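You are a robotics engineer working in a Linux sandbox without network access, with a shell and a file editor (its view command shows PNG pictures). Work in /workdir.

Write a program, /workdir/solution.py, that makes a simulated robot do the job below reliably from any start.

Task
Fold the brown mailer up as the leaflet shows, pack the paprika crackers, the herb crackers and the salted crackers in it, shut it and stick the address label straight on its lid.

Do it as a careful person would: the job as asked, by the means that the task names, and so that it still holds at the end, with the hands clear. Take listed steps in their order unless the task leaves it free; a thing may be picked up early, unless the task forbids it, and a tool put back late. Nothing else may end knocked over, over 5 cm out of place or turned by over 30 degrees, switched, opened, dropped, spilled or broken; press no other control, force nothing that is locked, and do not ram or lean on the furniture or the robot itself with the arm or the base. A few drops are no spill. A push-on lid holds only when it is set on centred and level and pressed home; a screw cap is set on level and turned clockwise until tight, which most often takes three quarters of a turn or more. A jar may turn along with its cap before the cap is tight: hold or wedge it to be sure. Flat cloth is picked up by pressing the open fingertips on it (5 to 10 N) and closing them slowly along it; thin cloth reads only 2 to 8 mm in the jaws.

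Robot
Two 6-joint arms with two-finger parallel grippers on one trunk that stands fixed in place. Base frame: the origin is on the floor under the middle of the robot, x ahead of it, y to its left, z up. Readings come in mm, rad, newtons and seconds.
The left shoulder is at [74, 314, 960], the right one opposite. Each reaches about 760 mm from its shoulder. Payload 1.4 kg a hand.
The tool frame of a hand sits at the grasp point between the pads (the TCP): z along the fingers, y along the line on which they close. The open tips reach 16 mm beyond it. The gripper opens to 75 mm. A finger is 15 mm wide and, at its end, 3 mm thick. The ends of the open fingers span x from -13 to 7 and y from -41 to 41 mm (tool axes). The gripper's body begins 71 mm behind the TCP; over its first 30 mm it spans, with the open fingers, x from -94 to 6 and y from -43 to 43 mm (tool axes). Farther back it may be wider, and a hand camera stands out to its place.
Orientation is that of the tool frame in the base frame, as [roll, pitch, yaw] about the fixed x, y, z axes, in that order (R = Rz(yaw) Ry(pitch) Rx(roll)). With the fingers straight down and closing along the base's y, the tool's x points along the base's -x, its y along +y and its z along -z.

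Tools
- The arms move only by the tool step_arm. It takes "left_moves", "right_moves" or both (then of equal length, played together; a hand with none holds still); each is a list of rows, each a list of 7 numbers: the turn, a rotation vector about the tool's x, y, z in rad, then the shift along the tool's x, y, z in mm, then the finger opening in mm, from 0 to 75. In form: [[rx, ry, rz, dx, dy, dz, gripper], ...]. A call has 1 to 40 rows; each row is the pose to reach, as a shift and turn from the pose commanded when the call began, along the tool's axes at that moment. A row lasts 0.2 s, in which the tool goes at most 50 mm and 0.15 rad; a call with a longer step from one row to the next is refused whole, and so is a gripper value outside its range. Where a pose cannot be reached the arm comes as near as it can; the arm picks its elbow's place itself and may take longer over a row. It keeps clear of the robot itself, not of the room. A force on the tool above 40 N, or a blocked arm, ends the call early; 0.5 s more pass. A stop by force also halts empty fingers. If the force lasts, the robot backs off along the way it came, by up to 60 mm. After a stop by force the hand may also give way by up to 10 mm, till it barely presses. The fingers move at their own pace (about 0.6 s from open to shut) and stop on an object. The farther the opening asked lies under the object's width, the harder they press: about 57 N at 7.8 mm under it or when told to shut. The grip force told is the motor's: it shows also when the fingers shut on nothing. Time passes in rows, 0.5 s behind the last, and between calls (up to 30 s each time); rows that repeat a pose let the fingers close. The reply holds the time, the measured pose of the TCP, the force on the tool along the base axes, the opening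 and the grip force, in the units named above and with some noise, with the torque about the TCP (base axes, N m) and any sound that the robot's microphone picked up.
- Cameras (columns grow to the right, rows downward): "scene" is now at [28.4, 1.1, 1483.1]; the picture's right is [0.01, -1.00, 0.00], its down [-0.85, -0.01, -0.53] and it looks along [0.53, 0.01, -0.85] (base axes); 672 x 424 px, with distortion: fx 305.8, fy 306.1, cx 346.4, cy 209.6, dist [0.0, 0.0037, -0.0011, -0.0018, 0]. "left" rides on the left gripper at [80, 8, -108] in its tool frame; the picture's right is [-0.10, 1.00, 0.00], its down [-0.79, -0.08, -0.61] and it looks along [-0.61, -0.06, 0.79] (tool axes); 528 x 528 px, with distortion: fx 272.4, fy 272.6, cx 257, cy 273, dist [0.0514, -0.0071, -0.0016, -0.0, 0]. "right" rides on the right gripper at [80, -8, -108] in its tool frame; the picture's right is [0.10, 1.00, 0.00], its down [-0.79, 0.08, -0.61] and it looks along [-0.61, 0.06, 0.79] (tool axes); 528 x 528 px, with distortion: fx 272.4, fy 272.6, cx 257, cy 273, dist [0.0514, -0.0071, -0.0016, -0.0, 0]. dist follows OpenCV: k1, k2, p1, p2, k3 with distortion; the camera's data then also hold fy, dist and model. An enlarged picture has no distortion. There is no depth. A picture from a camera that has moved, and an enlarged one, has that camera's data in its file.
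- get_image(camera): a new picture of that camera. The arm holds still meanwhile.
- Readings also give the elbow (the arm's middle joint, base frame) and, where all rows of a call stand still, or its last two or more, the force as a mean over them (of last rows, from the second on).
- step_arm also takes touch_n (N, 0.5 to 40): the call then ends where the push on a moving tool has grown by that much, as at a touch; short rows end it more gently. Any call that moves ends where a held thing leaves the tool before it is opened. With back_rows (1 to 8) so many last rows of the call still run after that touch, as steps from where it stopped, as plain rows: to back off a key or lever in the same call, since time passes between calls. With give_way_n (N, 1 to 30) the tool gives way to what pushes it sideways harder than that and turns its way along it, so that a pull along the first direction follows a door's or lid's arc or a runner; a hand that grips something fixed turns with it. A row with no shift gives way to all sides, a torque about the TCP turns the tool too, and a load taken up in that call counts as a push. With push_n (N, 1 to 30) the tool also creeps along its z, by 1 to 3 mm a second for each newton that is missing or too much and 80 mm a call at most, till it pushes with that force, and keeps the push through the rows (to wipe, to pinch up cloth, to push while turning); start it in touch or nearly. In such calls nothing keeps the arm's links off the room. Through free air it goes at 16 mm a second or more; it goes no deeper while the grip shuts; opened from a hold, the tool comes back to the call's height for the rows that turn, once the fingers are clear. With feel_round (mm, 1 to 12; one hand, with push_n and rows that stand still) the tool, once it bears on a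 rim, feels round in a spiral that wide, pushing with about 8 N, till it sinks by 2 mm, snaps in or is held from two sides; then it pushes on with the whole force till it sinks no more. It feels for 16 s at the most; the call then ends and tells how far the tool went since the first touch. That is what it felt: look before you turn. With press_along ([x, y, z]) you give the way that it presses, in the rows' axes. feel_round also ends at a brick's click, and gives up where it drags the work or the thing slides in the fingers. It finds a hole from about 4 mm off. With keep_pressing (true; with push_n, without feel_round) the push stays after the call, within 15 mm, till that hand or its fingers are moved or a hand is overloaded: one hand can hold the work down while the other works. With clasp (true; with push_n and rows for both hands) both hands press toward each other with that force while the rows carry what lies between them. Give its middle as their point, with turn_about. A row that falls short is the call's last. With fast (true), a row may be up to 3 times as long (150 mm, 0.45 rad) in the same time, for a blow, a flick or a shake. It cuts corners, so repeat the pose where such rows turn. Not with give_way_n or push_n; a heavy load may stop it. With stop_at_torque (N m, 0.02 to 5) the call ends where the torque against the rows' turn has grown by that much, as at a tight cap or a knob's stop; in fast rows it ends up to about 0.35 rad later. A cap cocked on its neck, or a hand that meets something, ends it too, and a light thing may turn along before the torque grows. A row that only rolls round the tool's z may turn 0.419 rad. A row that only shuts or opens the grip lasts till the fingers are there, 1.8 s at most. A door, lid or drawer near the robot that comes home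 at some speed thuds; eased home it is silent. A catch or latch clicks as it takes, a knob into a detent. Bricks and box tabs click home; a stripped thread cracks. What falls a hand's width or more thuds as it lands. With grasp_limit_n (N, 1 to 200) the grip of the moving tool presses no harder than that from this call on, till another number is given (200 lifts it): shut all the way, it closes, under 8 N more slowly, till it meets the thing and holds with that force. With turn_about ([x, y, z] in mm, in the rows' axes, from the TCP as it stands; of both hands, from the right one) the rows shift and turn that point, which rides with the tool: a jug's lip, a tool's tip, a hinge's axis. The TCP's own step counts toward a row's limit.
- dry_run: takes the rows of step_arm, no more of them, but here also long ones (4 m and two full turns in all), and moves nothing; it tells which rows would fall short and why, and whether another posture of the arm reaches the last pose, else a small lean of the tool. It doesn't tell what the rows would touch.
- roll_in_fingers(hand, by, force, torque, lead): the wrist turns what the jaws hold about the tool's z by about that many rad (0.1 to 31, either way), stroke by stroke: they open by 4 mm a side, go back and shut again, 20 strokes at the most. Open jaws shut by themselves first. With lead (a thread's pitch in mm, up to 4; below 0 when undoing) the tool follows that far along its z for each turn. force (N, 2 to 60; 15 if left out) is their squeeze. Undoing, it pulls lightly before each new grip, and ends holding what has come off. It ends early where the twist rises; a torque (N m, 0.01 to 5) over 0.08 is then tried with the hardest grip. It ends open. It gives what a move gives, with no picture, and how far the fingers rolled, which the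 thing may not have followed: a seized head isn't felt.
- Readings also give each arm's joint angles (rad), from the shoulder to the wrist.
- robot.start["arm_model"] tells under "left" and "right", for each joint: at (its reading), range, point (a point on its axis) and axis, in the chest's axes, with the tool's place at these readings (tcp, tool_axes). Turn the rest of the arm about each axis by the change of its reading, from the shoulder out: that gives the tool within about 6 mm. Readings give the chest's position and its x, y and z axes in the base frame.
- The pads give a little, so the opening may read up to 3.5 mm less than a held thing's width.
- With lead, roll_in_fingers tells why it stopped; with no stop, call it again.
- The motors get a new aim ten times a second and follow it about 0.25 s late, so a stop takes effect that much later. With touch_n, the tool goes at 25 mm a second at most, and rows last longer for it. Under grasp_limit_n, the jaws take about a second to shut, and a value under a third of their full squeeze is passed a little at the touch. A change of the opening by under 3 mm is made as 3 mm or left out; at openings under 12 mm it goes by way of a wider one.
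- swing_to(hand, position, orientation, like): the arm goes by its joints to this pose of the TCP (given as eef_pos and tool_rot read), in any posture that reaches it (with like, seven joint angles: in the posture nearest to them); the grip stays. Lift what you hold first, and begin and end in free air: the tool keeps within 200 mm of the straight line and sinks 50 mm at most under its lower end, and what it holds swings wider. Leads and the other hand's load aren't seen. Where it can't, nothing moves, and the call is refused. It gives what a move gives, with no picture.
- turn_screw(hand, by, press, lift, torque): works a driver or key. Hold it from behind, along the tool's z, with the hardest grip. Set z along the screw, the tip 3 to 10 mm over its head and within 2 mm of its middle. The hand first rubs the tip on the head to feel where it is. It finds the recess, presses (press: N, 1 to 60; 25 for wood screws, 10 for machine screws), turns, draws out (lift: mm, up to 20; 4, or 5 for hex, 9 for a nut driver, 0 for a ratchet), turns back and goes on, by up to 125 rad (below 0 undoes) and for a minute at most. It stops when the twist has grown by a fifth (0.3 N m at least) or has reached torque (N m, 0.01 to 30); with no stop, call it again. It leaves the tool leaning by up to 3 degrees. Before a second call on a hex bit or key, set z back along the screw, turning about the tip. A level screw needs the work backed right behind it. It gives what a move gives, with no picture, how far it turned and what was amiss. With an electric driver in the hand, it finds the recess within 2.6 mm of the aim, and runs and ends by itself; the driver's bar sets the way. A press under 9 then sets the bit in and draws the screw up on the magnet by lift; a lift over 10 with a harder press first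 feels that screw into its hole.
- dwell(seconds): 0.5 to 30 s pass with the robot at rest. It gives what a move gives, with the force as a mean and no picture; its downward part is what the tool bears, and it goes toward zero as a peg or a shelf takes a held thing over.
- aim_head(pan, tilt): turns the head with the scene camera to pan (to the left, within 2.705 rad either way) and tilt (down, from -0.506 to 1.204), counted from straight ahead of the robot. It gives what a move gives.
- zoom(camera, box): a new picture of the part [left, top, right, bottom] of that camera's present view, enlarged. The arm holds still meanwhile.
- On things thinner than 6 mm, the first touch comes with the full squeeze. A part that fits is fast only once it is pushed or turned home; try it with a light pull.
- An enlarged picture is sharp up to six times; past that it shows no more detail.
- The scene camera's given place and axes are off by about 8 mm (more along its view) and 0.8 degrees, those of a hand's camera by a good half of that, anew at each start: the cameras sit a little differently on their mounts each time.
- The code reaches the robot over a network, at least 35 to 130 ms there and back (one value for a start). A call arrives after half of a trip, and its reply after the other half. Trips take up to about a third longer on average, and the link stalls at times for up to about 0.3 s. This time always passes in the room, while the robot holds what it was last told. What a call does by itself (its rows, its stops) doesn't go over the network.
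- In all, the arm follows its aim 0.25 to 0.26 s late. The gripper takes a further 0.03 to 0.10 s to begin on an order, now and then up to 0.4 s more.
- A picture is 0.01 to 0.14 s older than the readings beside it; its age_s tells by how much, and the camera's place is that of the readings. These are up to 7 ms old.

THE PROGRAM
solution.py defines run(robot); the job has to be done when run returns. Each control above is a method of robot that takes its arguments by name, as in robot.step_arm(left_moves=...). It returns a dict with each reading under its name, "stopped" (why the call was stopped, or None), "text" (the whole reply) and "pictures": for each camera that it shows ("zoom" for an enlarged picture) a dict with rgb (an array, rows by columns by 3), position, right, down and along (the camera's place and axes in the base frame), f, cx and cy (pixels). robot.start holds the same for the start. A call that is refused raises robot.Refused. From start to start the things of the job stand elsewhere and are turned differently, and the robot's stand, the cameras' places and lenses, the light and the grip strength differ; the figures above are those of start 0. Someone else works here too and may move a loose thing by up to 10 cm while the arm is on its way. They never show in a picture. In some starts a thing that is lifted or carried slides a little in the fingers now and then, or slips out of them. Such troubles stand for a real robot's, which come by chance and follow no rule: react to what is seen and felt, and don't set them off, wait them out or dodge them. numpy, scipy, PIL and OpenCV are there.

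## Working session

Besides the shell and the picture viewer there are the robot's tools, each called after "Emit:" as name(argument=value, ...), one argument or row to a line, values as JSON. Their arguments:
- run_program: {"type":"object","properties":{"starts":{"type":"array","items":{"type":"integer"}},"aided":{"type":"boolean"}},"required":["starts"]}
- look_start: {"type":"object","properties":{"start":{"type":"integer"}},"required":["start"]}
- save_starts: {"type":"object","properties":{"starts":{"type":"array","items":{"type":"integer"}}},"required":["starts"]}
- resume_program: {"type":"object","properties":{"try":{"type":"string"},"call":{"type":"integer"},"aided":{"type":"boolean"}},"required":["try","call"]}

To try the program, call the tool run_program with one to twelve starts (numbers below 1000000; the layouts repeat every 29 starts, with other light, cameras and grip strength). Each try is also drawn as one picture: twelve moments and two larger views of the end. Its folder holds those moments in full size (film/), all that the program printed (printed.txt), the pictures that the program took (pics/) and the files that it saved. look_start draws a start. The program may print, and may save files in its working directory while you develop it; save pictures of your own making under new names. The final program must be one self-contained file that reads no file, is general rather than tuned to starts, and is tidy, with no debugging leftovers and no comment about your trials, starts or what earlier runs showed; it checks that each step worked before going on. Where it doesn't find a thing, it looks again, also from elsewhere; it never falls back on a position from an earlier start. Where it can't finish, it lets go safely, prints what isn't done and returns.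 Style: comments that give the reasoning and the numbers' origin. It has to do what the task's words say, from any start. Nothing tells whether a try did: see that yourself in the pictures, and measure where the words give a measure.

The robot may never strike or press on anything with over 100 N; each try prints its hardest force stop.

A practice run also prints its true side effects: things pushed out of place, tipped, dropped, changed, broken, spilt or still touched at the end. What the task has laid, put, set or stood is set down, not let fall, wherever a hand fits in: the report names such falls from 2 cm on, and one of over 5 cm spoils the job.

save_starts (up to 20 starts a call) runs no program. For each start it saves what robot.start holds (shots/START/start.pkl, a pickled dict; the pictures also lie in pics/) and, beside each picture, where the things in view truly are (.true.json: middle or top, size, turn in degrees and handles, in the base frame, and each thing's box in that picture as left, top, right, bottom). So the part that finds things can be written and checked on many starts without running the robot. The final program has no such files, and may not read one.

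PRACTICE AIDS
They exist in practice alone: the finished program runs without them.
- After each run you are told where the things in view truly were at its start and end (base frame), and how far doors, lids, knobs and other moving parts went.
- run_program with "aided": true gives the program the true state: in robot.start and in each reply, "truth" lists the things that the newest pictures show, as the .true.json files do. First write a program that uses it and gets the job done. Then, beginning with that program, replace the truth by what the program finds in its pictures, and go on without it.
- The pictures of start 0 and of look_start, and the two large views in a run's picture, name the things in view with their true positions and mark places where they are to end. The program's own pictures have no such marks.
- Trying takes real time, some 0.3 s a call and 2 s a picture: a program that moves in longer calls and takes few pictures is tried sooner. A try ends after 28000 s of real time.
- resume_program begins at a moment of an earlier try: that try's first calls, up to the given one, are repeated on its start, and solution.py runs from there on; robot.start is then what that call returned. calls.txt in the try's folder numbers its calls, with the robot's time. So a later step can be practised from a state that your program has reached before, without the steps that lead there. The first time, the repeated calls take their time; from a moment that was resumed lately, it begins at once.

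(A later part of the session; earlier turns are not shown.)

```bash
cd /workdir; cat m/c_motion.py; cat m/h_sides.py
```

```text
# ------------------------------------------------------------------ moving

# A waypoint: fingertip point, tool axes, opening, and the force (N) and moment (N m) that
# the hand is to put on the card, all in the mailer's frame. None keeps what was before.
At = namedtuple('At', 'P R opening load')
# One row of a move: the joints to command, the true joints they lead to, the opening,
# on which side of its friction each joint sits (-1 to 1), and the load.
Row = namedtuple('Row', 'command q opening drag load')

# A carried thing: its name, how far it reaches from the fingertips, and the joints at which it was taken.
Burden = namedtuple('Burden', 'name radius taken_at')

# Friction stops each joint this far short of its command, and the motors act as springs
# (N m per rad); both come from comparing commands with readings.
FRICTION = np.radians([0.12, 0.71, 0.45, 0.33, 0.41, 0.28])
BACKLASH = np.radians([0.11, 0.03, 0, 0, 0, 0.03])  # by this the true joint trails its reading as well
STIFFNESS = np.array([80.0, 80, 80, 10, 10, 10])
NO_LOAD = np.zeros(6)


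def at(P=None, R=None, opening=None, force=(0, 0, 0), moment=(0, 0, 0)):
    return At(None if P is None else np.asarray(P, float), R, opening, np.r_[force, moment].astype(float))


def loaded(way, force=(0, 0, 0), moment=(0, 0, 0)):
    return at(*way[:3], force, moment)


def opened(way, opening):
    return way._replace(opening=opening)


def filled(way, last):
    return At(*(old if new is None else new for old, new in zip(last, way)))


def turned(way, R, about):
    return way._replace(P=about + R @ (way.P - about), R=R @ way.R)


def shifted(way, by):
    return way._replace(P=way.P + by)


def drawn_back(way, by, opening=None):
    return at(way.P - by * way.R[:, 2], way.R, way.opening if opening is None else opening)


def pressing(P, newtons):
    """Bear down on P in small steps; a sudden load would trip the force stop."""
    return [at(P, force=-f * Z) for f in np.linspace(0, newtons, int(newtons / 2.5) + 2)]


def read_joints(side, P, R):
    return inverse(side, np.asarray(P) + TIP * R[:, 2], R)[0]


def park_joints(side):
    """High, and out of the scene camera's view of the table."""
    return np.radians([8 * side, -5, 0, 58, 12 * side, 0])


def tcp_poses(side, q):
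    P, R, _, _ = forward(side, q)
    return P - TIP * R[..., 2], R


def joint_steps(side, q0, q1):
    """Joint angles from q0 to q1 in as few rows as step_arm's limits (50 mm, 0.15 rad) allow."""
    count = 1
    while True:
        q = np.linspace(q0, q1, count + 1)
        P, R = tcp_poses(side, q)
        over = max(norm(np.diff(P, axis=0)).max() / 48, norm(log_rot(transposed(R[:-1]) @ R[1:])).max() / 0.145,
                   np.abs(q[1] - q[0]).max() / 0.25)
        if over <= 1:
            return q[1:]
        count = max(count + 1, int(count * over))


class Arm:
    def __init__(self, side):
        self.side = side
        self.offset, self.sag, self.shift, self.tilt = np.zeros(6), np.zeros(6), np.zeros(3), np.eye(3)  # calibrated
        self.row = None  # the last row played
        self.burden = None  # the loose thing that the hand carries
        self.lost = False  # a stop has reset the robot's command, so it is known only roughly

    @property
    def parked(self):
        return np.abs(self.row.q - park_joints(self.side)).max() < 0.1

    def error(self, q):
        """True joint angles less those read."""
        return self.offset + self.sag * weight_torque(self.side, q)

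    def to_room(self, points):
        """The arm's foot sits a little off its stated place."""
        return (points - shoulder(self.side)) @ self.tilt.T + shoulder(self.side) + self.shift

    def pose(self, q):
        P, R, _, _ = forward(self.side, q)
        return self.to_room(P), self.tilt @ R

    def balls(self, q, opening):
        return self.to_room(arm_balls(self.side, q, opening))

    def solve(self, P, R):
        foot = shoulder(self.side)
        return inverse(self.side, (P - self.shift - foot) @ self.tilt + foot, self.tilt.T @ R)

    def rest_at(self, command, opening):
        self.row = Row(command, command + self.error(command), opening, np.zeros(6), NO_LOAD)

    def deflection(self, q, wrench):
        """How far the joints give way while the fingertips put this force and moment on something."""
        P, _, points, axes = forward(self.side, q)
        torque = apply(np.cross(axes, P[..., None, :] - points), wrench[..., :3]) / 1000 + apply(axes, wrench[..., 3:])
        return torque / STIFFNESS

    def trunk_gap(self, q, opening, wrench):
        """The robot guards its trunk against the commanded pose, which under load lies well beyond the true one."""
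        command = q - self.error(q) + self.deflection(q, wrench)
        return (block_gap(arm_balls(self.side, command, opening), TRUNK) - RADII).min(-1)

    def rows_to(self, last, q, opening, drag, load=NO_LOAD, wrench=NO_LOAD):
        """Rows that end truly at q; the command leads by friction and by the wrench's deflection."""
        lead = (FRICTION + BACKLASH) * drag + self.deflection(q, wrench) - self.error(q)
        command = np.clip(q + lead, LOWEST + 0.005, HIGHEST - 0.005)
        return [Row(c, q, opening, drag, load) for c in joint_steps(self.side, last.command, command)]

    def joints_for(self, P, R):
        """Inverse kinematics that, at a joint's limit, keeps the point and gives up a little of the turn."""
        q, room = self.solve(P, R)
        if room < 0.07:
            def miss(joints):
                there, axes = self.pose(joints)
                return np.r_[there - P, 30 * log_rot(axes @ R.T)]
            low, high = LOWEST + [0, 0, 0.5, 0, 0, 0] + 0.06, HIGHEST - 0.06
            fit = least_squares(miss, np.clip(q, low + 1e-3, high - 1e-3), bounds=(low, high), max_nfev=15)
            if norm(fit.fun[:3]) > 4 or norm(fit.fun[3:]) > 30 * np.radians(14):
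                raise Trouble('a pose is out of reach')
            q = fit.x
        return q


class Hands:
    """Both arms, moved in the frame of the mailer, and the room that they have to keep clear of."""

    def __init__(self, robot):
        self.robot, self.reply = robot, robot.start
        self.arms = {hand: Arm(side) for hand, side in SIDE.items()}
        for hand, arm in self.arms.items():
            arm.rest_at(self.reading(hand), self.width(hand))
        self.table_z, self.edge_x = TABLE_Z, 0.0
        self.things = {}  # obstacles, as blocks
        self.angles = dict.fromkeys(PANELS, 0.0)
        self.place = np.zeros(3)  # x, y and turn of the mailer
        self.holds = dict.fromkeys(SIDE)  # the panel that each hand grips
        self.heard = ''
        self.margin = 0.0  # extra distance to keep from the trunk

    @property
    def origin(self):
        return np.array([*self.place[:2], self.table_z])

    @property
    def axes(self):
        return rot(Z, self.place[2])

    @property
    def edge_line(self):
        """A point of the table's edge and its direction, in the mailer's frame."""
        return self.axes[0] * (self.edge_x - self.place[0]), self.axes[1]

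    def card(self):
        return card_points(self.angles)

    def reading(self, hand):
        R = Rotation.from_euler('xyz', self.reply[hand + '_tool_rot']).as_matrix()
        return read_joints(SIDE[hand], self.reply[hand + '_eef_pos'], R)

    def width(self, hand):
        return self.reply[hand + '_grip_width']

    def aim(self, hand):
        """The waypoint that the hand was last sent to, without its load."""
        arm = self.arms[hand]
        return self.waypoint(hand, arm.row.q, arm.row.opening)

    def waypoint(self, hand, q, opening):
        P, R = self.arms[hand].pose(q)
        return at(self.axes.T @ (P - self.origin), self.axes.T @ R, opening)

    def joints_for(self, hand, way):
        return self.arms[hand].joints_for(self.origin + self.axes @ way.P, self.axes @ way.R)

    def rows_along(self, hand, ways, step, turn):
        arm = self.arms[hand]
        rows, last = [arm.row], self.aim(hand)._replace(load=arm.row.load)
        for way in ways:
            way = filled(way, last)
            twist = log_rot(last.R.T @ way.R)
            count = int(np.ceil(max(1, norm(way.P - last.P) / step, norm(twist) / turn,
                                    norm(way.load[:3] - last.load[:3]) / 5)))
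            for k in np.arange(1, count + 1) / count:
                q = self.joints_for(hand, at(last.P + k * (way.P - last.P), last.R @ exp_rot(k * twist)))
                drag = np.clip(rows[-1].drag + (q - rows[-1].q) / np.radians(0.08), -1, 1)
                load = last.load + k * (way.load - last.load)
                rows += arm.rows_to(rows[-1], q, way.opening, drag, load, (load.reshape(2, 3) @ self.axes.T).ravel())
            last = way
        return rows[1:]

    def go(self, ways, step=35, turn=0.11, **options):
        """Straight lines through each hand's waypoints, at most `step` mm and `turn` rad a row."""
        self.play({hand: self.rows_along(hand, way, step, turn) for hand, way in ways.items()}, **options)

    def play(self, rows, **options):
        """Play rows for one hand or both, in as many calls as it takes."""
        stops = 0
        while rows:
            count = max(len(r) for r in rows.values())
            rows = {hand: r + r[-1:] * (count - len(r)) for hand, r in rows.items()}
            idle = {hand: [arm.row] for hand, arm in self.arms.items() if hand not in rows}
            done = self.send({hand: r[:40] for hand, r in rows.items()}, options)
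            stops += bool(self.reply['stopped'])
            if self.reply['stopped'] and stops == 1:  # a last row that was cut short gets one more chance
                done = min(done, count - 1)
            rows = {hand: r[done:] for hand, r in rows.items() if r[done:]}
            if self.reply['stopped']:
                if stops > 4:
                    raise Trouble('the move keeps being stopped')
                # After a harmless stop the hands take up their commands again, also one that only holds the work.
                rows.update({hand: r for hand, r in idle.items() if r[0].load.any()})
                for hand, (first, *rest) in rows.items():
                    lead_in = joint_steps(SIDE[hand], self.arms[hand].row.command, first.command)
                    rows[hand] = [first._replace(command=c) for c in lead_in] + rest

    def send(self, rows, options):
        """One call of step_arm; returns how many of the rows were played."""
        moves = {}
        for hand, part in rows.items():
            P, R = tcp_poses(SIDE[hand], np.array([row.command for row in [self.arms[hand].row] + part]))
            moves[hand + '_moves'] = np.c_[log_rot(R[0].T @ R[1:]), (P[1:] - P[0]) @ R[0],
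                                           np.clip([row.opening for row in part], 0, 75)].tolist()
        try:
            self.reply = self.robot.step_arm(**moves, **options)
        except self.robot.Refused as refusal:
            raise Trouble(f'a move was refused: {refusal}')
        self.heard += ' '.join(line for line in self.reply['text'].split('\n') if line.startswith('heard'))
        stop = self.reply['stopped']
        stopped_in = re.search(r'row (\d+)', stop or '')
        done = min(len(part), int(stopped_in[1])) if stopped_in else len(part)
        for hand, part in rows.items():
            self.arms[hand].row = part[done - 1]
        if stop:
            for hand in SIDE:
                self.reset(hand)
            # Card that slides between open fingers is taken for a lost load; that is harmless.
            if 'left the tool' not in stop or any(self.arms[hand].burden for hand in rows):
                raise Trouble(f'the arm was stopped: {stop}')
        elif any('out of reach' in key for key in self.reply):
            self.fell_short([hand for hand in rows if any(f'{hand} hand out of reach' in key for key in self.reply)])
        return done

    def reset(self, hand):
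        """The robot has made the hand's present pose its command."""
        self.arms[hand].rest_at(self.reading(hand), self.arms[hand].row.opening)
        self.arms[hand].lost = True

    def fell_short(self, hands):
        """The robot has held commands back from its trunk or its other arm; by a little, that does no harm."""
        self.margin += 4
        worst = max(map(self.miss, hands), default=0)
        for hand in hands:
            self.arms[hand].lost = True
            if not self.arms[hand].row.load.any():
                self.reset(hand)
        if worst > 15:
            raise Trouble('a pose is out of reach')

    def miss(self, hand):
        """How far the fingertips are from where they were sent."""
        return norm(self.waypoint(hand, self.true_joints(hand), 0).P - self.aim(hand).P)

    def carry(self, hand, place, way=None):
        """Slide the mailer to a new place, by the hand that holds it at this waypoint."""
        way, steps = way or self.aim(hand), np.linspace(self.place - place, 0, 4)[1:]
        self.place = np.array(place)
        self.go({hand: [shifted(turned(way, rot(Z, turn), 0), [x, y, 0] @ self.axes) for x, y, turn in steps]}, 15, 0.05)

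    def true_joints(self, hand):
        q = self.reading(hand)
        return q + self.arms[hand].error(q)

    def swing(self, hand, command):
        """An absolute move; after it the robot's command is known exactly again."""
        arm = self.arms[hand]
        P, R = tcp_poses(arm.side, command)
        try:
            self.reply = self.robot.swing_to(hand=hand, position=P.tolist(), like=robot_joints(arm.side, command),
                                             orientation=Rotation.from_matrix(R).as_euler('xyz').tolist())
        except self.robot.Refused as refusal:
            raise Trouble(f'a swing was refused: {refusal}')
        arm.rest_at(command, arm.row.opening)
        arm.lost = False

    def things_gap(self, balls):
        """Least distance from arm balls to what stands on the table."""
        return (np.min([block_gap(balls, block) for block in self.things.values()], 0) - RADII).min(-1)

    def clearance(self, hand, q, opening, card):
        """Least distance from an arm in postures q to the room, the other arm and points of the card."""
        arm, second = self.arms[hand], self.arms[other(hand)]
        balls, card = arm.balls(q, opening), card @ self.axes.T + self.origin
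        table = Block(np.array([self.edge_x + 400, 0, self.table_z - 40]), np.eye(3), np.array([400, 900, 43]))
        gaps = [self.things_gap(balls), (block_gap(balls, TRUNK) - RADII).min(-1) - self.margin,
                (block_gap(balls, table) - RADII)[..., ~NEAR_TIP].min(-1),  # the fingertips may touch it
                arms_gap(balls, second.balls(second.row.q, second.row.opening)), hand_gap(*arm.pose(q), opening, card),
                (norm(balls[..., -9:, None, :] - card[::5]).min(-1) - RADII[-9:]).min(-1)]  # the forearm
        if arm.burden:
            gaps.append(norm(arm.pose(q)[0][..., None, :] - card).min(-1) - arm.burden.radius)
< truncated lines 323-335 >
... Z - 70 * X,
                    200 * Z - 60 * X]
            joints, room = inverse(side, P + np.array(near), R)
            nodes += list(joints[room > 0.07])
        nodes = np.array(nodes)
        cost = np.zeros((len(nodes), len(nodes)))
        for i, j in zip(*np.triu_indices(len(nodes), 1)):
            q = nodes[i] + along * (nodes[j] - nodes[i])
            gap = self.clearance(hand, q, opening, card[::2])
            length = norm(np.diff(forward(side, q)[0], axis=0)).sum() + 60 * np.abs(nodes[j] - nodes[i]).max()
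            cost[i, j] = 20 + length * (1 + np.mean(np.maximum(0, 25 - gap) ** 2) / 15 + 50 * (gap[1:-1].min() < 3))
        onward = dijkstra(cost, directed=False, indices=1, return_predecessors=True)[1]
        way = [onward[0]]
        while way[-1] != 1:
            way.append(onward[way[-1]])
        return nodes[way]

    def transit_rows(self, hand, way):
        arm = self.arms[hand]
        goal = park_joints(arm.side) if way is None else self.joints_for(hand, way)
        opening = arm.row.opening if way is None or way.opening is None else way.opening
        rows = [arm.row]
        postures = self.find_way(hand, goal, max(opening, arm.row.opening))
        for k, q in enumerate(postures):
            rows += arm.rows_to(rows[-1], q, opening if k >= len(postures) - 2 else arm.row.opening,
                                np.sign(q - rows[-1].q))
        return rows[1:]

    def move(self, hand, way=None):
        """Bring a hand through free air to a waypoint, or with none to its parking place."""
        arm = self.arms[hand]
        self.play({hand: self.transit_rows(hand, way)})
        if arm.lost:
            with suppress(Trouble):  # the next transit tries again
                self.swing(hand, arm.row.command)

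    def park(self):
        for hand, arm in self.arms.items():
            if arm.lost or not arm.parked:
                self.move(hand)


def arms_gap(one, two):
    """Distance between two arms, less 10 mm for the corners that their balls leave out."""
    gaps = norm(one[..., FEW, None, :] - two[..., None, FEW, :]) - RADII[FEW, None] - RADII[FEW]
    return gaps.min((-1, -2)) - 10


# ------------------------------------------------------------------ ears and side walls

EAR_IN = 58.0  # an ear that rests this far in is swept the rest of the way by its side wall
FLAP_UP = 17.0  # under a side flap that rests this high, a finger gets without help


def push_ear(job, hand, ear):
    """A fingertip sweeps the ear to 155 degrees, from where it springs back to about 78."""
    s, x = SIDE[hand], 74.5 if 'back' in ear else -74.5
    flat = ['base', ear] + [f'{h} {part}' for h in SIDE for part in ('outer', 'top', 'inner')
                            if job.angles[h + ' outer'] < 10]

    def station(angle, behind=5, aside=(0, 0, 0)):
        angles = {**job.angles, ear: angle}
        R, t = folded(angles)[ear]
        P = np.maximum(R @ [x, s * 133, -behind] + t, [-np.inf, -np.inf, 15]) + aside
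        return P, np.vstack([card_points(angles, flat), (COVER[ear] + 10 * Z) @ R.T + t])
    ways = route(job, hand, [station(0, 26, (0, s * 40, 40)), station(0, 24)]
                 + [station(angle) for angle in (0, 25, 50, 75, 100, 120, 140, 155, 130, 100)]
                 + [station(85, 18), station(85, 18, (0, s * 30, 30))])
    job.move(hand, ways[0])
    job.go({hand: ways[1:10]}, 12)
    job.go({hand: ways[10:]}, 20)
    job.angles[ear] = 76


def fold_ears(job, hand):
    def typical_poses(job):
        for x, y, z, toward, tilt, spin in ((80, 173, 60, 80, 40, 10), (75, 133, 20, 80, 45, 10), (35, 70, 25, 135, 55, 25),
                                            (-70, 133, 20, 120, 55, -80), (-30, 65, 20, 85, 55, -90)):
            job.move(hand, at([x, s * y, z], leaning(s * toward, tilt, s * spin), 0))
    s, ears = SIDE[hand], (hand + ' back ear', hand + ' front ear')
    hold_front(job, other(hand))
    bring(job, typical_poses)
    bear(job, other(hand))
    for ear in ears:
        job.look(*ears)
        if job.angles[ear] < EAR_IN:
            push_ear(job, hand, ear)
    job.move(hand)
    job.look(*ears)


def flap_point(s, angle, behind=3):
    """Just outside a side flap that stands at this angle, 102 mm from its crease."""
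    return np.array([0, s * (SIDE_Y + 102 * cos(angle) + behind * sin(angle)),
                     CARD / 2 + 102 * sin(angle) - behind * cos(angle)])


def lift_flap(job, hand):
    """The holder rolls the mailer so that a fingertip gets under the side flap, which then creases it."""
    s, holder = SIDE[hand], other(hand)
    level, R = wall_grip(holder, -1, 78), rot(X, -s * 48) @ rot(Y, -15) @ DOWN
    job.go({holder: [level]})  # leaning out, the wall lifts its ear, which would else wedge the flap down
    job.angles['front'] = 78
    job.look()
    job.move(hand, at([0, s * 250, 80], R, 0))
    job.go({holder: [turned(level, rot(X, s * 11), -s * 110 * Y)]})
    job.go({hand: [at([0, s * y, z]) for y, z in ((242, 45), (232, 9), (198, 9))]}, 15)
    job.go({hand: [at(flap_point(s, angle, 5)) for angle in (15, 25, 35)],
            holder: [level, at(force=-3 * Z), at(force=-6 * Z)]}, 20)
    job.go({hand: [at(flap_point(s, angle, 5)) for angle in (45, 60, 75, 90, 98)]}, 15)
    job.go({hand: [at(flap_point(s, angle, 5)) for angle in (85, 70, 55, 42)] + [at([0, s * 220, 85])]}, 25)
    job.go({holder: [wall_grip(holder, -1, FRONT_HELD)]})
    job.angles.update({hand + ' outer': 38, 'front': FRONT_HELD})


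def easier_side(job, sides, work, holder):
    """The side on which work(job, side) has more room; a handover of the front wall counts a little against it."""
    def cost(side):
        def rehearsed(job):
            job.release()
            take_front(job, holder(side))
            work(job, side)
        return best_place(job, rehearsed)[1] + 40 * (job.holds[holder(side)] != 'front')
    return sides[0] if len(sides) == 1 else min(sides, key=cost)


def raise_flap(job):
    hand = easier_side(job, [hand for hand in SIDE if job.angles[hand + ' outer'] < FLAP_UP], lift_flap, other)
    hold_front(job, other(hand))
    bring_and(job, lambda job: lift_flap(job, hand))
    job.move(hand)
    job.look(hand + ' outer')


def straddle(s, P, tilt, opening, force=(0, 0, 0), lean=30):
    """Jaws across a side wall, the inner fingertip at P."""
    R = rot(X, -s * tilt) @ rot(Y, -lean) @ DOWN
    return at(P + R[:, 1] * s * opening / 2 - 5 * X, R, opening, force)


def inner_point(s, angle, x=0, up=45):
    """On the inner wall, as it rolls over the top of the upright outer one."""
    return np.array([x, s * (96 - up * sin(angle) + 3 * cos(angle)), 60 + up * cos(angle) + 3 * sin(angle)])


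def inward_and_down(s, angle):
    return -2.5 * np.array([0, s * cos(angle), sin(angle)])


def stand_flap_up(job, hand):
    """Push the flap upright; the jaws open on the way, for the outer finger will back the wall."""
    s = SIDE[hand]

    def push(angle, tilt, opening):
        return straddle(s, flap_point(s, angle), tilt, opening, lean=15 + min(angle, 90) / 6)
    job.move(hand, shifted(push(18, 42, 0), [0, s * 28, 45]))
    job.go({hand: [shifted(push(18, 42, 0), [0, s * 24, 14]), push(18, 42, 0)]}, 20)
    job.go({hand: [push(*stage) for stage in ((34, 42, 0), (50, 40, 0), (62, 35, 14), (70, 35, 28), (78, 35, 42),
                                              (86, 35, 56), (92, 35, 56))]}, 15)


def fold_top(job, hand):
    s = SIDE[hand]
    job.go({hand: [straddle(s, inner_point(s, angle), 35 - angle / 4, 56, inward_and_down(s, angle))
                   for angle in (15, 30, 45, 60, 75, 90, 100)]}, 10)


def fold_top_and_front(job, hand):
    """While the inner finger folds the top, the outer one goes round to the front wall and keeps it upright:
    the ear of a leaning wall stands up into the fold and jams it."""
    s = SIDE[hand]

    def tips(angle, x, up, outer, aside, push=0):
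        inner = inner_point(s, angle, x, up)
        span = np.multiply(outer, [1, s, 1]) - inner
        across, toward = unit(span), np.array([0.55, -s * aside, -0.8])
        opening = min(75, norm(span))
        return at(inner + across * opening / 2, frame(toward - across * (across @ toward), s * across), opening,
                  inward_and_down(s, angle) * min(1, angle / 30) + push * X)
    job.go({hand: [tips(*stage) for stage in ((6, -25, 38, (-62, 132, 68), 0.5), (14, -30, 34, (-86, 104, 62), 0.4),
                                              (26, -26, 32, (-86, 80, 52), 0.25))]}, 12)
    job.go({hand: [tips(*stage, 0.25, 0.7) for stage in ((34, -16, 32, (-70, 78, 47)), (40, -8, 32, (-56, 78, 47)))]}, 6)
    job.go({hand: [tips(angle, -8, up, (-56, 76, 45), 0.2, 0.7)
                   for angle, up in ((52, 33), (65, 35), (78, 37), (90, 39), (100, 40), (100, 40))]}, 8)
    job.go({hand: [tips(100, x, 43, outer, 0.15) for x, outer in (
        (-12, (-72, 84, 42)), (-18, (-70, 108, 42)), (-15, (-36, 121, 42)), (-5, (-5, 110, 45)))]}, 12)


def curl_flap_up(job, hand):
    """A side that has sprung open again stays curled: the outer finger pushes it up, the inner one comes down on top."""
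    s = SIDE[hand]

    def push(y, z, tilt, opening, inward, down=0):
        inner = np.array([0, s * (y - opening * cos(tilt)), z + opening * sin(tilt)])
        return straddle(s, inner, tilt, opening, (0, -s * inward, -down))
    job.move(hand, drawn_back(push(150, 40, 45, 62, 0), 45))
    job.go({hand: [push(*stage) for stage in (
        (150, 40, 45, 62, 0), (132, 36, 44, 62, 1), (116, 41, 40, 60, 2), (103, 45, 32, 56, 2.5),
        (100, 45, 20, 54, 2), (100, 45, 10, 52, 1, 2))]}, 10)


def fold_inner_down(job, hand):
    """The inner finger takes the inner wall down while the outer one holds the outer wall against it.
    The jaws get low before they narrow: squeezed higher up, the wall's edge wedges on the base."""
    s = SIDE[hand]
    job.go({hand: [straddle(s, np.array([0, s * y, z]), tilt, (outside - y) / cos(tilt), -newtons * Z)
                   for y, z, tilt, outside, newtons in (
                       (54, 46, 8, 106, 2), (59, 36, 5, 104, 2), (64, 26, 2, 103, 2), (68, 19, 0, 103, 2.5),
                       (70, 16, 0, 103, 3), (74, 16, 0, 102, 3), (78, 16, 0, 102, 2.5))]}, 5)


def seat(job, hand):
    """Squeeze the double wall flat, then drag the inner wall down by friction till its tabs click into the base."""
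    def pinch(z, opening, newtons=0):
        return at([-5, SIDE[hand] * 94, z], None, opening, -newtons * Z)
    try:
        for newtons in (16, 19, 19):  # from 20 N on the arm counts as blocked
            job.go({hand: [pinch(15, 0)] * 5 + [pinch(17, 7)] * 4})
            job.expect_grip(hand, 5, 24)
            if job.width(hand) > 14:  # wedged; a lower grip frees it
                job.go({hand: [pinch(15, 32)] * 2 + [pinch(12, 32, 4)] * 3 + [pinch(12, 24, 3)]})
                continue
            job.go({hand: [pinch(13, 7, 12)] * 3 + [pinch(10, 7, newtons)] * 4}, 3)
            if job.hears_click():
                return
            job.go({hand: [pinch(14, 7)] * 2 + [pinch(20, 15)] * 2})
        raise Trouble(f'the tabs of the {hand} side do not click')
    finally:  # on any other way out, a wall that springs open would hook the fingers
        job.go({hand: [pinch(14, 7)] * 2 + [pinch(14, 14)] * 2 + [pinch(14, 36)] * 2 + [pinch(85, 36)]})


def press_top(job, hand):
    """The wall's top still slopes; pressing on it sends the tabs right home. It is 7 mm wide, so press at two places."""
    s = SIDE[hand]
    job.go({hand: [at([-10, s * 93, 80], rot(Y, -15) @ rot(Z, s * 45) @ DOWN, 0)]})
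    for top in np.array([[-10, s * 93.5, 59], [-10, s * 90.5, 59]]):
        job.go({hand: [at(top + 9 * Z)] + pressing(top, 16) + [at(force=-16 * Z), at(top + 3 * Z), at(top + 9 * Z)]}, 4)
    job.go({hand: [shifted(job.aim(hand), 30 * Z)]}, 15)


def push_wing_back(job, hand):
    """The wing by which the blank was lifted stands forward, in the side flap's way, till it is bent back."""
    s = SIDE[hand]
    job.move(hand, straddle(s, np.array([20, s * 130, 122]), 42, 0))
    job.go({hand: [at([38, s * 126, 118]), at([70, s * 124, 118], force=X), at(force=X), at([25, s * 132, 122])]}, 10)
    job.angles[hand + ' wing'] = 2


def curled(job, hand):
    return job.angles[hand + ' top'] + job.angles[hand + ' inner'] > 50


def roll_over(job, hand):
    if hand == job.lead:
        push_wing_back(job, hand)
    if curled(job, hand):
        curl_flap_up(job, hand)
    else:
        stand_flap_up(job, hand)
        (fold_top if job.rolled else fold_top_and_front)(job, hand)
    job.hears_click()
    job.angles.update({hand + ' outer': 50, hand + ' top': 38, hand + ' inner': 63})  # as it springs open if let go
    fold_inner_down(job, hand)
    seat(job, hand)
    job.angles.update({hand + ' ' + part: 90 for part in ('outer', 'top', 'inner', 'front ear', 'back ear')},
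                      front=88, back=88)
    job.rolled.add(hand)
    press_top(job, hand)


def pull_lid_upright(job, hand):
    """Take the lid from its side; by it the hand holds the back wall up and the base down."""
    def grip(back, opening=0, force=(0, 0, 0)):
        R = wall_grip(hand, -1, 180 - np.clip(back, 78, 86), lean=50).R  # leaning back keeps the lid off the other hand
        return at(wall_grip(hand, 1, back, 72, height=120).P, R, opening, force)
    job.move(hand, drawn_back(grip(job.angles['back'], 70), 90))
    job.go({hand: [grip(job.angles['back'], 70), grip(72, 36)] + [grip(78)] * 3}, 15)
    job.expect_grip(hand)
    job.holds[hand] = 'lid'
    job.go({hand: [grip(back, 0, (-0.8, 0, -newtons)) for back, newtons in ((84, 2), (89, 4), (93, 6), (93, 9))]}, 8)
    job.angles['back'] = 89


def take_side(job, hand):
    take(job, hand, at([-8, SIDE[hand] * 95, 28], rot(Y, -25) @ DOWN, 0), 'side', 40, 60, (6.5, 13))


def roll_first(job, hand):
    bear(job, hand)
    job.look('back')
    pull_lid_upright(job, other(hand))
    let_go(job, hand)
    job.angles['front'] = 74
    roll_over(job, hand)


def roll_second(job, hand):
    bear(job, other(hand))
    job.look()
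    roll_over(job, hand)


def roll_side(job):
    """The ears only stay in the fold while both walls stand upright. Once one side is rolled, it keeps them so;
    before that, the other hand has to hold the back wall."""
    if not job.rolled:
        flat = [side for side in SIDE if not curled(job, side)]  # on a curled side no finger is free for the front wall
        hand = easier_side(job, flat or list(SIDE), roll_first, lambda side: side)
        hold_front(job, hand)
        return bring_and(job, lambda job: roll_first(job, hand))
    helper, = job.rolled
    hand = other(helper)
    if job.holds[helper] != 'side':
        job.look()
        take_side(job, helper)
    if job.holds[hand]:
        let_go(job, hand, 40, 80)
        job.move(hand)
    bring_and(job, lambda job: roll_second(job, hand))
```

```bash
cd /workdir; cat m/k_job.py; cat m/f_plan.py
```

```text
# ------------------------------------------------------------------ the job

BOXES = ('paprika', 'herb', 'salted')
HEAD_TILT = 1.03  # rad; shows the table from its edge to the leaflet


class Job(Hands):
    """The hands, and what the cameras have told about the room and the mailer."""

    def __init__(self, robot):
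        super().__init__(robot)
        self.scene = None  # the scene camera's whole picture, as last taken
        self.scene_shift, self.scene_turn, self.eyes = np.zeros(3), np.eye(3), None  # calibrated
        self.lead = 'left'  # the hand that begins
        self.rolled, self.packed = set(), {}
        self.tucked = self.closed = self.labelled = False
        self.progress = 0  # how many steps are done

    def corrected(self, picture):
        view = View(picture)
        view.P, view.R = view.P + self.scene_shift, self.scene_turn @ view.R
        return view

    def overview(self):
        self.scene = self.corrected(self.robot.get_image(camera='scene')['pictures']['scene'])
        return self.scene

    def zoom_on(self, points, margin=0):
        """An enlarged scene picture that shows these points of the room."""
        pixels = self.scene.project(np.vstack([points + shift for shift in grid((-margin, margin), (-margin, margin), 0)]))
        size = self.scene.size
        half = size * np.clip((np.ptp(pixels, axis=0) / size).max(), 1 / 6, 1) / 2  # beyond six times there is no more detail
        middle = np.clip((pixels.min(0) + pixels.max(0)) / 2, half, size - half)
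        return self.corrected(self.robot.zoom(camera='scene', box=np.r_[middle - half, middle + half].tolist())['pictures']['zoom'])

    def find_blank(self):
        for pan in (0, 0.35, -0.35):
            self.robot.aim_head(pan=pan, tilt=HEAD_TILT)
            place = find_blank(self.overview(), self.table_z)
            if place is not None:
                return place
        raise Trouble('the flat mailer is not to be seen')

    def survey(self):
        """Find everything, and calibrate the arms and cameras on the blank."""
        for hand in sorted(SIDE, key=lambda hand: -SIDE[hand] * self.reply[hand + '_eef_pos'][1]):
            self.swing(hand, park_joints(SIDE[hand]))
        self.scene_shift, self.scene_turn = np.zeros(3), np.eye(3)
        self.place = self.find_blank()
        self.find_things()
        before = self.zoom_on(self.card() @ self.axes.T + self.origin, 35)
        mounts = {hand: camera_mount(self.robot.start, hand) for hand in SIDE}
        shots, drags = {hand: [] for hand in SIDE}, {hand: [] for hand in SIDE}
        for hand in SIDE:
            for q in viewpoints(self, hand, View(self.robot.start['pictures'][hand]), mounts[hand], 11):
                rows = self.transit_rows(hand, self.waypoint(hand, q, 75))
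                self.play({hand: rows + rows[-1:]})
                shots[hand].append(View(self.robot.get_image(camera=hand)['pictures'][hand]))
                drags[hand].append(rows[-1].drag)
            self.move(hand)
        if norm(find_blank(self.overview(), self.table_z) - self.place) > 8:
            raise Trouble('the blank was moved during the calibration')
        fit = Calibration(self.place, mounts, before, shots, {hand: np.array(drags[hand]) for hand in SIDE})
        if not fit.solve():
            raise Trouble('the calibration does not fit')
        self.scene_shift, self.scene_turn, self.place, self.table_z = fit.room(fit.x)
        self.eyes = {hand: fit.arm(hand, fit.x)[4:] for hand in SIDE}
        for hand, arm in self.arms.items():
            arm.offset, arm.sag, arm.shift, arm.tilt = fit.arm(hand, fit.x)[:4]
            arm.rest_at(arm.row.command, arm.row.opening)
        self.overview()
        self.find_things()
        self.lead = choose_lead(self)

    def find_things(self):
        """The table's edge, and the obstacles on it. The leaflet stands at least 50 mm behind the blank."""
        self.edge_x = find_table_edge(self.scene, self.table_z)
        if self.edge_x is None:
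            raise Trouble("the table's edge is not to be seen")
        behind = (self.card() @ self.axes.T + self.origin)[:, 0].max() + 45
        self.things['leaflet'] = Block(np.array([behind + 100, self.place[1], self.table_z + 150]), np.eye(3),
                                       np.array([100, 240, 150]))
        self.locate_tray()
        self.locate_feeder(find_feeder(self.scene, self.table_z, self.edge_x))

    def locate_tray(self):
        place = find_tray(self.scene, self.table_z, self.edge_x)
        if place is not None:
            self.things['tray'] = Block(np.array([*place[:2], self.table_z + TRAY[2] / 2]), rot(Z, place[2]), TRAY / 2)

    def locate_feeder(self, label):
        if label is not None:
            axes, length = rot(Z, label[2]), LABEL[0] / 2 + FEEDER_BEHIND + FEEDER[0] / 2
            centre = np.array([*label[:2], self.table_z + FEEDER[2] / 2]) + axes[:, 0] * (length - LABEL[0]) / 2
            self.things['feeder'] = Block(centre, axes, np.array([length, *FEEDER[1:]]) / 2)

    @property
    def belief(self):
        return np.r_[self.place, list(self.angles.values())]

    def sight_of(self, state, margin=35):
        card = card_points(dict(zip(PANELS, state[3:])))
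        return Sight(self.zoom_on(card @ rot(Z, state[2]).T + [*state[:2], self.table_z], margin), self)

    def loose_panels(self):
        """A rolled side fixes its own panels and both walls."""
        return [name for name in ORDER[1:] if not any(
            name in ('front', 'back') or name.startswith(side) and 'wing' not in name for side in self.rolled)]

    def look(self, *doubtful):
        """Update the mailer's place and folds; the doubtful folds may well be other than thought."""
        trust = {name: 12 if name in doubtful else 60 for name in ['base'] * ('base' in doubtful) + self.loose_panels()}
        sight = self.sight_of(self.belief)
        state = sight.fit(self.belief, trust)
        for margin in (130, 400):
            if sight.share_seen(state) > 0.78:
                break
            # It is not where it was thought: search ever more of the table, with the largest panel at any angle.
            wide, name = self.sight_of(self.belief, margin), 'lid' if self.rolled else 'back'
            states = self.belief[None]
            for _ in range(2):
                states = wide.search(states[0], name, np.r_[self.angles[name], 0:91:10])
                states = states[np.argsort(-wide.scores(states))]
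            states = np.array([state] + [wide.fit(guess, trust) for guess in states[:2]])
            state = states[wide.scores(states).argmax()]
            sight = self.sight_of(state)
            state = sight.fit(state, trust)
        if sight.share_seen(state) < 0.6:
            raise Trouble('the mailer is not to be made out')
        self.place = state[:3]
        self.angles.update(zip(PANELS, state[3:]))

    def look_afresh(self):
        self.look(*ORDER[1:])

    def stays_put(self):
        """Whether the mailer is still where it was last seen; an arm may hide much of it."""
        sight = self.sight_of(self.belief)
        state = sight.refine(self.belief, self.loose_panels(), (20, 12, 6, 3))
        return np.abs(state[:3] - self.place).max() < 6 and sight.share_seen(state) > 0.5

    def expect_grip(self, hand, low=1.3, high=4.5):
        if not low < self.width(hand) < high:
            raise Trouble(f'the {hand} hand has not got what it should hold')

    def expect_at(self, hand, within):
        if self.miss(hand) > within:
            raise Trouble(f'the {hand} hand has not got where it should be')

    def hears_click(self):
        """Whether something has clicked since this was last asked."""
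        heard, self.heard = self.heard, ''
        return 'click' in heard

    def find_box(self, name, packed=False):
        """x, y, height of the underside and turn of a cracker box, or None. It is sought first where it should be."""
        tray = self.things.get('tray')
        areas = [(self.place[:2], (100, 115))] * packed + ([(tray.centre[:2], (170, 170))] if tray else [])
        areas += [((self.edge_x + x, y), (150, 170)) for x in (120, 360) for y in (300, 60, 540, -180)]
        for middle, half in areas:
            view = self.zoom_on(np.r_[middle, self.table_z][None], max(half))
            place = find_crackers(view, name, self.table_z + TRAY[2], self.edge_x, middle=middle, half=half)
            if place is not None:
                on_tray = tray and block_gap(np.r_[place[:2], tray.centre[2]], tray) < 0
                inside = (np.abs((place - self.place) @ self.axes)[:2] < (WALL_X, SIDE_Y)).all()
                floor = TRAY[2] - CRACKERS[2] if on_tray else CARD * inside
                return np.array([*place[:2], self.table_z + floor, place[2]])
        return None

    def hand_view(self, hand):
        view = View(self.robot.get_image(camera=hand)['pictures'][hand])
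        P, R = self.arms[hand].pose(self.true_joints(hand))
        view.P, view.R = P + R @ self.eyes[hand][0], R @ self.eyes[hand][1]
        return view

    def find_box_below(self, name, box):
        """The box again, from the hand that hovers over it. If no camera sees it, the hand itself hides it."""
        place = find_crackers(self.hand_view(PACKER), name, box[2] + CRACKERS[2], self.edge_x, middle=box, half=(80, 80))
        if place is not None:
            return np.array([*place[:2], box[2], place[2]])
        seen = self.find_box(name)
        return box if seen is None or norm(seen[:2] - box[:2]) < 25 else seen

    def check_packed(self):
        """A box that is seen to lie away from its slot would be in the lid's way; it has to be packed anew."""
        self.look()
        for name, slot in list(self.packed.items()):
            box = self.find_box(name, packed=True)
            if box is not None:
                x, y, _ = (box[:3] - self.origin) @ self.axes
                if abs(x - 4) > 14 or abs(y - slot) > 16 or abs(sin(box[3] - self.place[2])) > sin(18):
                    del self.packed[name]

    def slits_show(self):
        """From the head, a half-open lid has nearly the outline of a shut one. But only beside a shut one
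        a slit runs all along either side wall; it is under a third as bright as the lid."""
        view = self.zoom_on(self.card() @ self.axes.T + self.origin, 35)
        x, y = np.mgrid[-45:46:5, 76:94:0.5]
        points = np.stack([np.dstack([x, s * y, np.full_like(x, LID_TOP)]) for s in SIDE.values()])
        light = np.stack([sample(view.logs().mean(-1), view.project(side @ self.axes.T + self.origin)) for side in points])
        darker = light[..., y[0] < 83].min(-1) - light[..., y[0] > 85].min(-1)
        return np.percentile(darker, 20, axis=1).min() > 0.5

    def find_label(self):
        rough = find_feeder(self.overview(), self.table_z, self.edge_x)
        if rough is not None:
            height = self.table_z + FEEDER[2]
            view = self.zoom_on(np.r_[rough[:2], height][None], 70)
            place, share = fit_rectangle(view, view.logs().mean(-1), rough, LABEL, height * Z)
            if share > 0.6:
                self.locate_feeder(place)
                return place
        raise Trouble('the label is not to be seen')

    def label_ahead(self, hand, place):
        """Whether the hand's own camera sees the label at this place; from the head, the hand hides it."""
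        view = self.hand_view(hand)
        seen, share = fit_rectangle(view, view.logs().mean(-1), place, LABEL, (self.table_z + FEEDER[2]) * Z)
        return share > 0.4 and norm(seen[:2] - place[:2]) < 6

    def label_in_jaws(self, hand):
        """How far the label sits from where the jaws took it: along, across, and turned."""
        way, axes = self.waypoint(hand, self.true_joints(hand), 0), self.axes @ rot(Y, LABEL_TILT + 1)
        middle = self.origin + self.axes @ way.P + (BITE - 8) * axes[:, 0]  # it droops, and so looks 8 mm nearer
        view = self.zoom_on(middle[None], 90)
        place, share = fit_rectangle(view, view.logs().min(-1), np.zeros(3), LABEL, middle, axes, 14)
        return place if share > 0.4 else None

    def find_label_on_lid(self):
        spot = self.origin + self.axes @ LABEL_SPOT
        view = self.zoom_on(spot[None], 80)
        place, share = fit_rectangle(view, view.logs().min(-1), np.r_[spot[:2], self.place[2]], LABEL, spot[2] * Z, reach=15)
        inside = cover(centred(*LABEL - 10)) @ rot(Z, place[2]).T + [*place[:2], spot[2]]
        red, _, blue = sample(view.logs(), view.project(inside[None]))[0].T
        return place if share > 0.5 and np.median(red - blue) < 0.35 else None  # the card's is about 0.65

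    def release(self):
        for hand in SIDE:
            if self.holds[hand]:
                let_go(self, hand, 40, 70)
                self.move(hand)

    def back_off(self, hand):
        """Take the load off, open jaws that may have something between them, and leave along the fingers' line or else upward."""
        arm, width = self.arms[hand], self.width(hand)
        opening = min(75, width + 24) if width > 1.3 else arm.row.opening
        for ways in ([at()], [at(opening=opening)] * 3):
            with suppress(Trouble):
                self.go({hand: ways})
        try:
            self.go({hand: [drawn_back(self.aim(hand), 70)]}, 20)
        except Trouble:
            self.go({hand: [shifted(self.aim(hand), 70 * Z)]}, 20)

    def recover(self):
        """Back the working hand off, then the one that holds the mailer; park both and look at what there is."""
        for hand in sorted(SIDE, key=lambda hand: bool(self.holds[hand])):
            arm = self.arms[hand]
            if arm.burden and arm.burden.name in BOXES and not BOX_WIDTH[0] < self.width(hand) < BOX_WIDTH[1]:
                arm.burden = None
            with suppress(Trouble):
                if self.holds[hand] == 'lid and wing':
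                    (drop_lid if self.angles['lid'] > 15 else leave_lid)(self, hand)
                elif not arm.burden and not arm.parked:
                    self.back_off(hand)
                self.move(hand)
            self.holds[hand] = None
        self.angles['base'] = 0
        self.park()
        self.look_afresh()

    def finish(self):
        """Leave the hands empty and clear; what is still carried goes back to where it was taken."""
        for hand, arm in self.arms.items():
            if arm.burden:
                way = self.waypoint(hand, arm.burden.taken_at, 0)
                self.move(hand, shifted(way, 60 * Z))
                self.go({hand: [way]}, 10)
                arm.burden = None
                let_go(self, hand, 62, 70)
        self.release()
        self.park()

    def steps(self):
        """The leaflet's steps: name, work, and how to tell that it is done. Within a step, the sides
        are taken in the order that needs the fewest handovers."""
        a, one, two = self.angles, self.lead, other(self.lead)
        steps = [('survey the table', type(self).survey, self.eyes is not None),
                 ('raise the back wall', partial(raise_back, hand=one), a['back'] > 52),
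                 ('raise the front wall', partial(raise_front, hand=one), a['front'] > 65)]
        steps += [(f'fold the {hand} ears in', partial(fold_ears, hand=hand),
                   min(a[hand + ' front ear'], a[hand + ' back ear']) > EAR_IN) for hand in (one, two)]
        raised = sum(a[hand + ' outer'] >= FLAP_UP for hand in SIDE)
        steps += [(f'raise side wall {k + 1}', raise_flap, raised > k) for k in range(2)]
        steps += [(f'roll side wall {k + 1} over', roll_side, len(self.rolled) > k) for k in range(2)]
        steps += [(f'pack cracker box {k + 1}', pack_one, len(self.packed) > k) for k in range(len(BOXES))]
        flaps = self.tucked and a['tuck'] > 38 and min(a['left wing'], a['right wing']) > 75
        return steps + [("fold the lid's flaps", prepare_lid, flaps), ('shut the lid', shut, self.closed),
                        ('stick the label on', put_label_on, self.labelled)]


def work_through(job, tries=4):
    left = tries
    while left and job.progress < len(job.steps()):
        name, work, _ = job.steps()[job.progress]
        try:
            work(job)
        except Trouble as trouble:
            print(f'{name}: {trouble}')
            try:
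                job.recover()
            except Trouble as trouble:
                print(f'backing off: {trouble}')
        if job.steps()[job.progress][2]:
            job.progress, left = job.progress + 1, tries
        else:
            left -= 1
    with suppress(Trouble):
        job.finish()


def run(robot):
    job = Job(robot)
    work_through(job)
    undone = [name for name, _, _ in job.steps()[job.progress:]]
    print('Not done: ' + ', '.join(undone) if undone else 'The mailer is packed, shut and labelled.')
# ------------------------------------------------------------------ planning

class Rehearsal:
    """Stands in for the job while some work is run through: it moves nothing and notes the poses."""

    def __init__(self, job):
        self.angles, self.holds, self.rolled = dict(job.angles), dict(job.holds), set(job.rolled)
        self.lead, self.arms = job.lead, {hand: Arm(side) for hand, side in SIDE.items()}
        self.tray_room = 0  # how far the card has to be from the tray
        self.aims = {hand: job.aim(hand) for hand in SIDE if job.holds[hand]}
        self.moments, self.lids = [dict(self.aims)], [lid_block(self.angles)]
        self.edge_line = -OVERHANG_AT * X, Y

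    def aim(self, hand):
        return loaded(self.aims[hand])

    def move(self, hand, way=None):
        self.aims.pop(hand, None)
        if way:
            self.go({hand: [way]})

    def go(self, ways, *pace, **options):
        for k in range(max(len(way) for way in ways.values())):
            for hand, way in ways.items():
                self.aims[hand] = filled(way[min(k, len(way) - 1)], self.aims.get(hand, at(opening=40)))
            noted = self.moments[-1]
            if any(hand not in noted or norm(way.P - noted[hand].P) + 60 * norm(way.R - noted[hand].R).max()
                   + 1.5 * norm(way.load - noted[hand].load) > 12 for hand, way in self.aims.items()):
                self.moments.append(dict(self.aims))
                self.lids.append(lid_block(self.angles))

    def release(self):
        self.aims, self.holds = {}, dict.fromkeys(SIDE)

    park = release

    def sense(self, *anything):
        """There is nothing to see, feel or hear in a rehearsal, and all goes well."""
        return True

    def width(self, hand):
        return 0

    def label_in_jaws(self, hand):
        return np.zeros(3)

    look = stays_put = expect_grip = expect_at = hears_click = sense


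def lid_block(angles):
    """The lid with its flaps as an obstacle, in the mailer's frame."""
    R, t = folded(angles)['lid']
    return Block(R @ [195, 0, 0] + t, R, np.array([80, 130, 2]))


def shortfall(value, wanted):
    return np.maximum(0, wanted - value) ** 2


def best_place(job, work, places=None):
    """The place for the mailer at which work(job) has the most reach and room, and what is still lacking there."""
    rehearsal = Rehearsal(job)
    work(rehearsal)
    if places is not None:
        return cheapest(job, rehearsal, places)

    def on_table(where):
        return where[where[:, 0] - WALL_X * cos(where[:, 2]) - SIDE_Y * np.abs(sin(where[:, 2])) > job.edge_x]
    places = grid(np.arange(300, 481, 20), job.place[1] + np.arange(-120, 121, 20), np.arange(-50, 51, 10))
    rough = cheapest(job, rehearsal, on_table(places))[0]
    return cheapest(job, rehearsal, on_table(np.vstack([rough + grid((-10, 0, 10), (-10, 0, 10), (-5, 0, 5)), job.place])))


def cheapest(job, rehearsal, places):
    def in_room(points, where):
        return np.c_[where[:, :2], np.full(len(where), job.table_z)][:, None] + points @ transposed(rot(Z, where[:, 2]))

    # The card has to stay 15 mm from other things, also on its way.
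    cost = 0.05 * norm(places[:, :2] - job.place[:2]) + 0.2 * np.abs(places[:, 2] - job.place[2])
    for share, angles in ((0.35, job.angles), (0.7, job.angles), (1, job.angles), (1, rehearsal.angles)):
        card = in_room(card_points(angles, ['base'])[::4], job.place + share * (places - job.place))
        gap = np.min([block_gap(card, block).min(1) for block in job.things.values()], 0)
        cost += 2 * shortfall(gap, 15 * share) + 1000 * (gap < 0)
    if 'tray' in job.things:
        above_tray = job.things['tray']._replace(half=TRAY / 2 + 300 * Z)
        cost += 0.1 * shortfall(block_gap(card, above_tray).min(1), rehearsal.tray_room)
    # Joints should stay 0.3 rad from their limits.
    moments, joints = rehearsal.moments, {}
    used = {hand: np.array([hand in moment for moment in moments]) for hand in SIDE}
    ways = {hand: [moment[hand] for moment in moments if hand in moment] for hand in SIDE if used[hand].any()}
    kept = np.argsort(cost)[:600]
    places, cost = places[kept], cost[kept]
    for hand, way in ways.items():
        joints[hand], room = job.arms[hand].solve(in_room(np.array([w.P for w in way]), places),
                                                  rot(Z, places[:, 2])[:, None] @ np.array([w.R for w in way]))
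        cost += 3000 * shortfall(room.min(1), 0.3) + 3000 * shortfall(room.min(1), 0.1)
    # The arms' clearance is dear to compute, so the places are taken in the order of their cost so far.
    best = None, np.inf
    for batch in np.array_split(np.argsort(cost), len(cost) // 25 + 1):
        if cost[batch[0]] >= best[1]:
            break
        balls = {hand: job.arms[hand].balls(joints[hand][batch], [w.opening for w in way]) for hand, way in ways.items()}
        total = cost[batch] + sum(0.5 * shortfall(job.things_gap(b).min(1), 22) for b in balls.values())
        for hand, way in ways.items():
            loads = 1.25 * np.array([w.load for w in way]).reshape(-1, 2, 3)  # a second try presses harder
            wrench = (loads @ transposed(rot(Z, places[batch, 2]))[:, None]).reshape(len(batch), -1, 6)
            gaps = job.arms[hand].trunk_gap(joints[hand][batch], [w.opening for w in way], wrench)
            total += 0.5 * shortfall(gaps.min(1) - job.margin, 24)
            # The wrist may brush the standing lid, but not push it over.
            lids = [lid for lid, moment in zip(rehearsal.lids, moments) if hand in moment]
            wrist = (balls[hand][..., -9:, :] - in_room(np.zeros((1, 3)), places[batch])[:, None]) \
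                @ rot(Z, places[batch, 2])[:, None]
            gaps = block_gap(wrist, Block(np.array([lid.centre for lid in lids])[:, None],
                                          np.array([lid.axes for lid in lids]), lids[0].half)) - RADII[-9:]
            total += 0.04 * shortfall(gaps.min((1, 2)), 0)
        both = used['left'] & used['right']
        if both.any():
            total += 0.3 * shortfall(arms_gap(*(balls[hand][:, both[used[hand]]] for hand in SIDE)).min(1), 15)
        best = min(best, (places[batch[total.argmin()]], total.min()), key=lambda pair: pair[1])
    return best


def route(job, hand, stations):
    """Waypoints through (fingertip point, card points) stations that keep the hand clear and turn it little."""
    leans = leaning(*(grid(range(40, 181, 20), (25, 40, 52), range(-180, 180, 20)) * [SIDE[hand], 1, 1]).T)
    turn = np.degrees(np.arccos(np.clip((leans.reshape(-1, 9) @ leans.reshape(-1, 9).T - 1) / 2, -1, 1)))
    total, came_from = np.zeros(len(leans)), []
    for P, card in stations:
        q, room = job.arms[hand].solve(job.origin + job.axes @ P, job.axes @ leans)
        gap = np.full(len(leans), -50.0)
        gap[room > 0.12] = job.clearance(hand, q[room > 0.12], 0, card[norm(card - P) < 150])
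        onward = total[:, None] + turn ** 2 / 100 + turn / 10
        came_from.append(onward.argmin(0))
        total = onward.min(0) + shortfall(gap, 12)
    chosen = [total.argmin()]
    for before in came_from[:0:-1]:
        chosen.insert(0, before[chosen[0]])
    return [at(P, leans[k], 0) for (P, _), k in zip(stations, chosen)]
```

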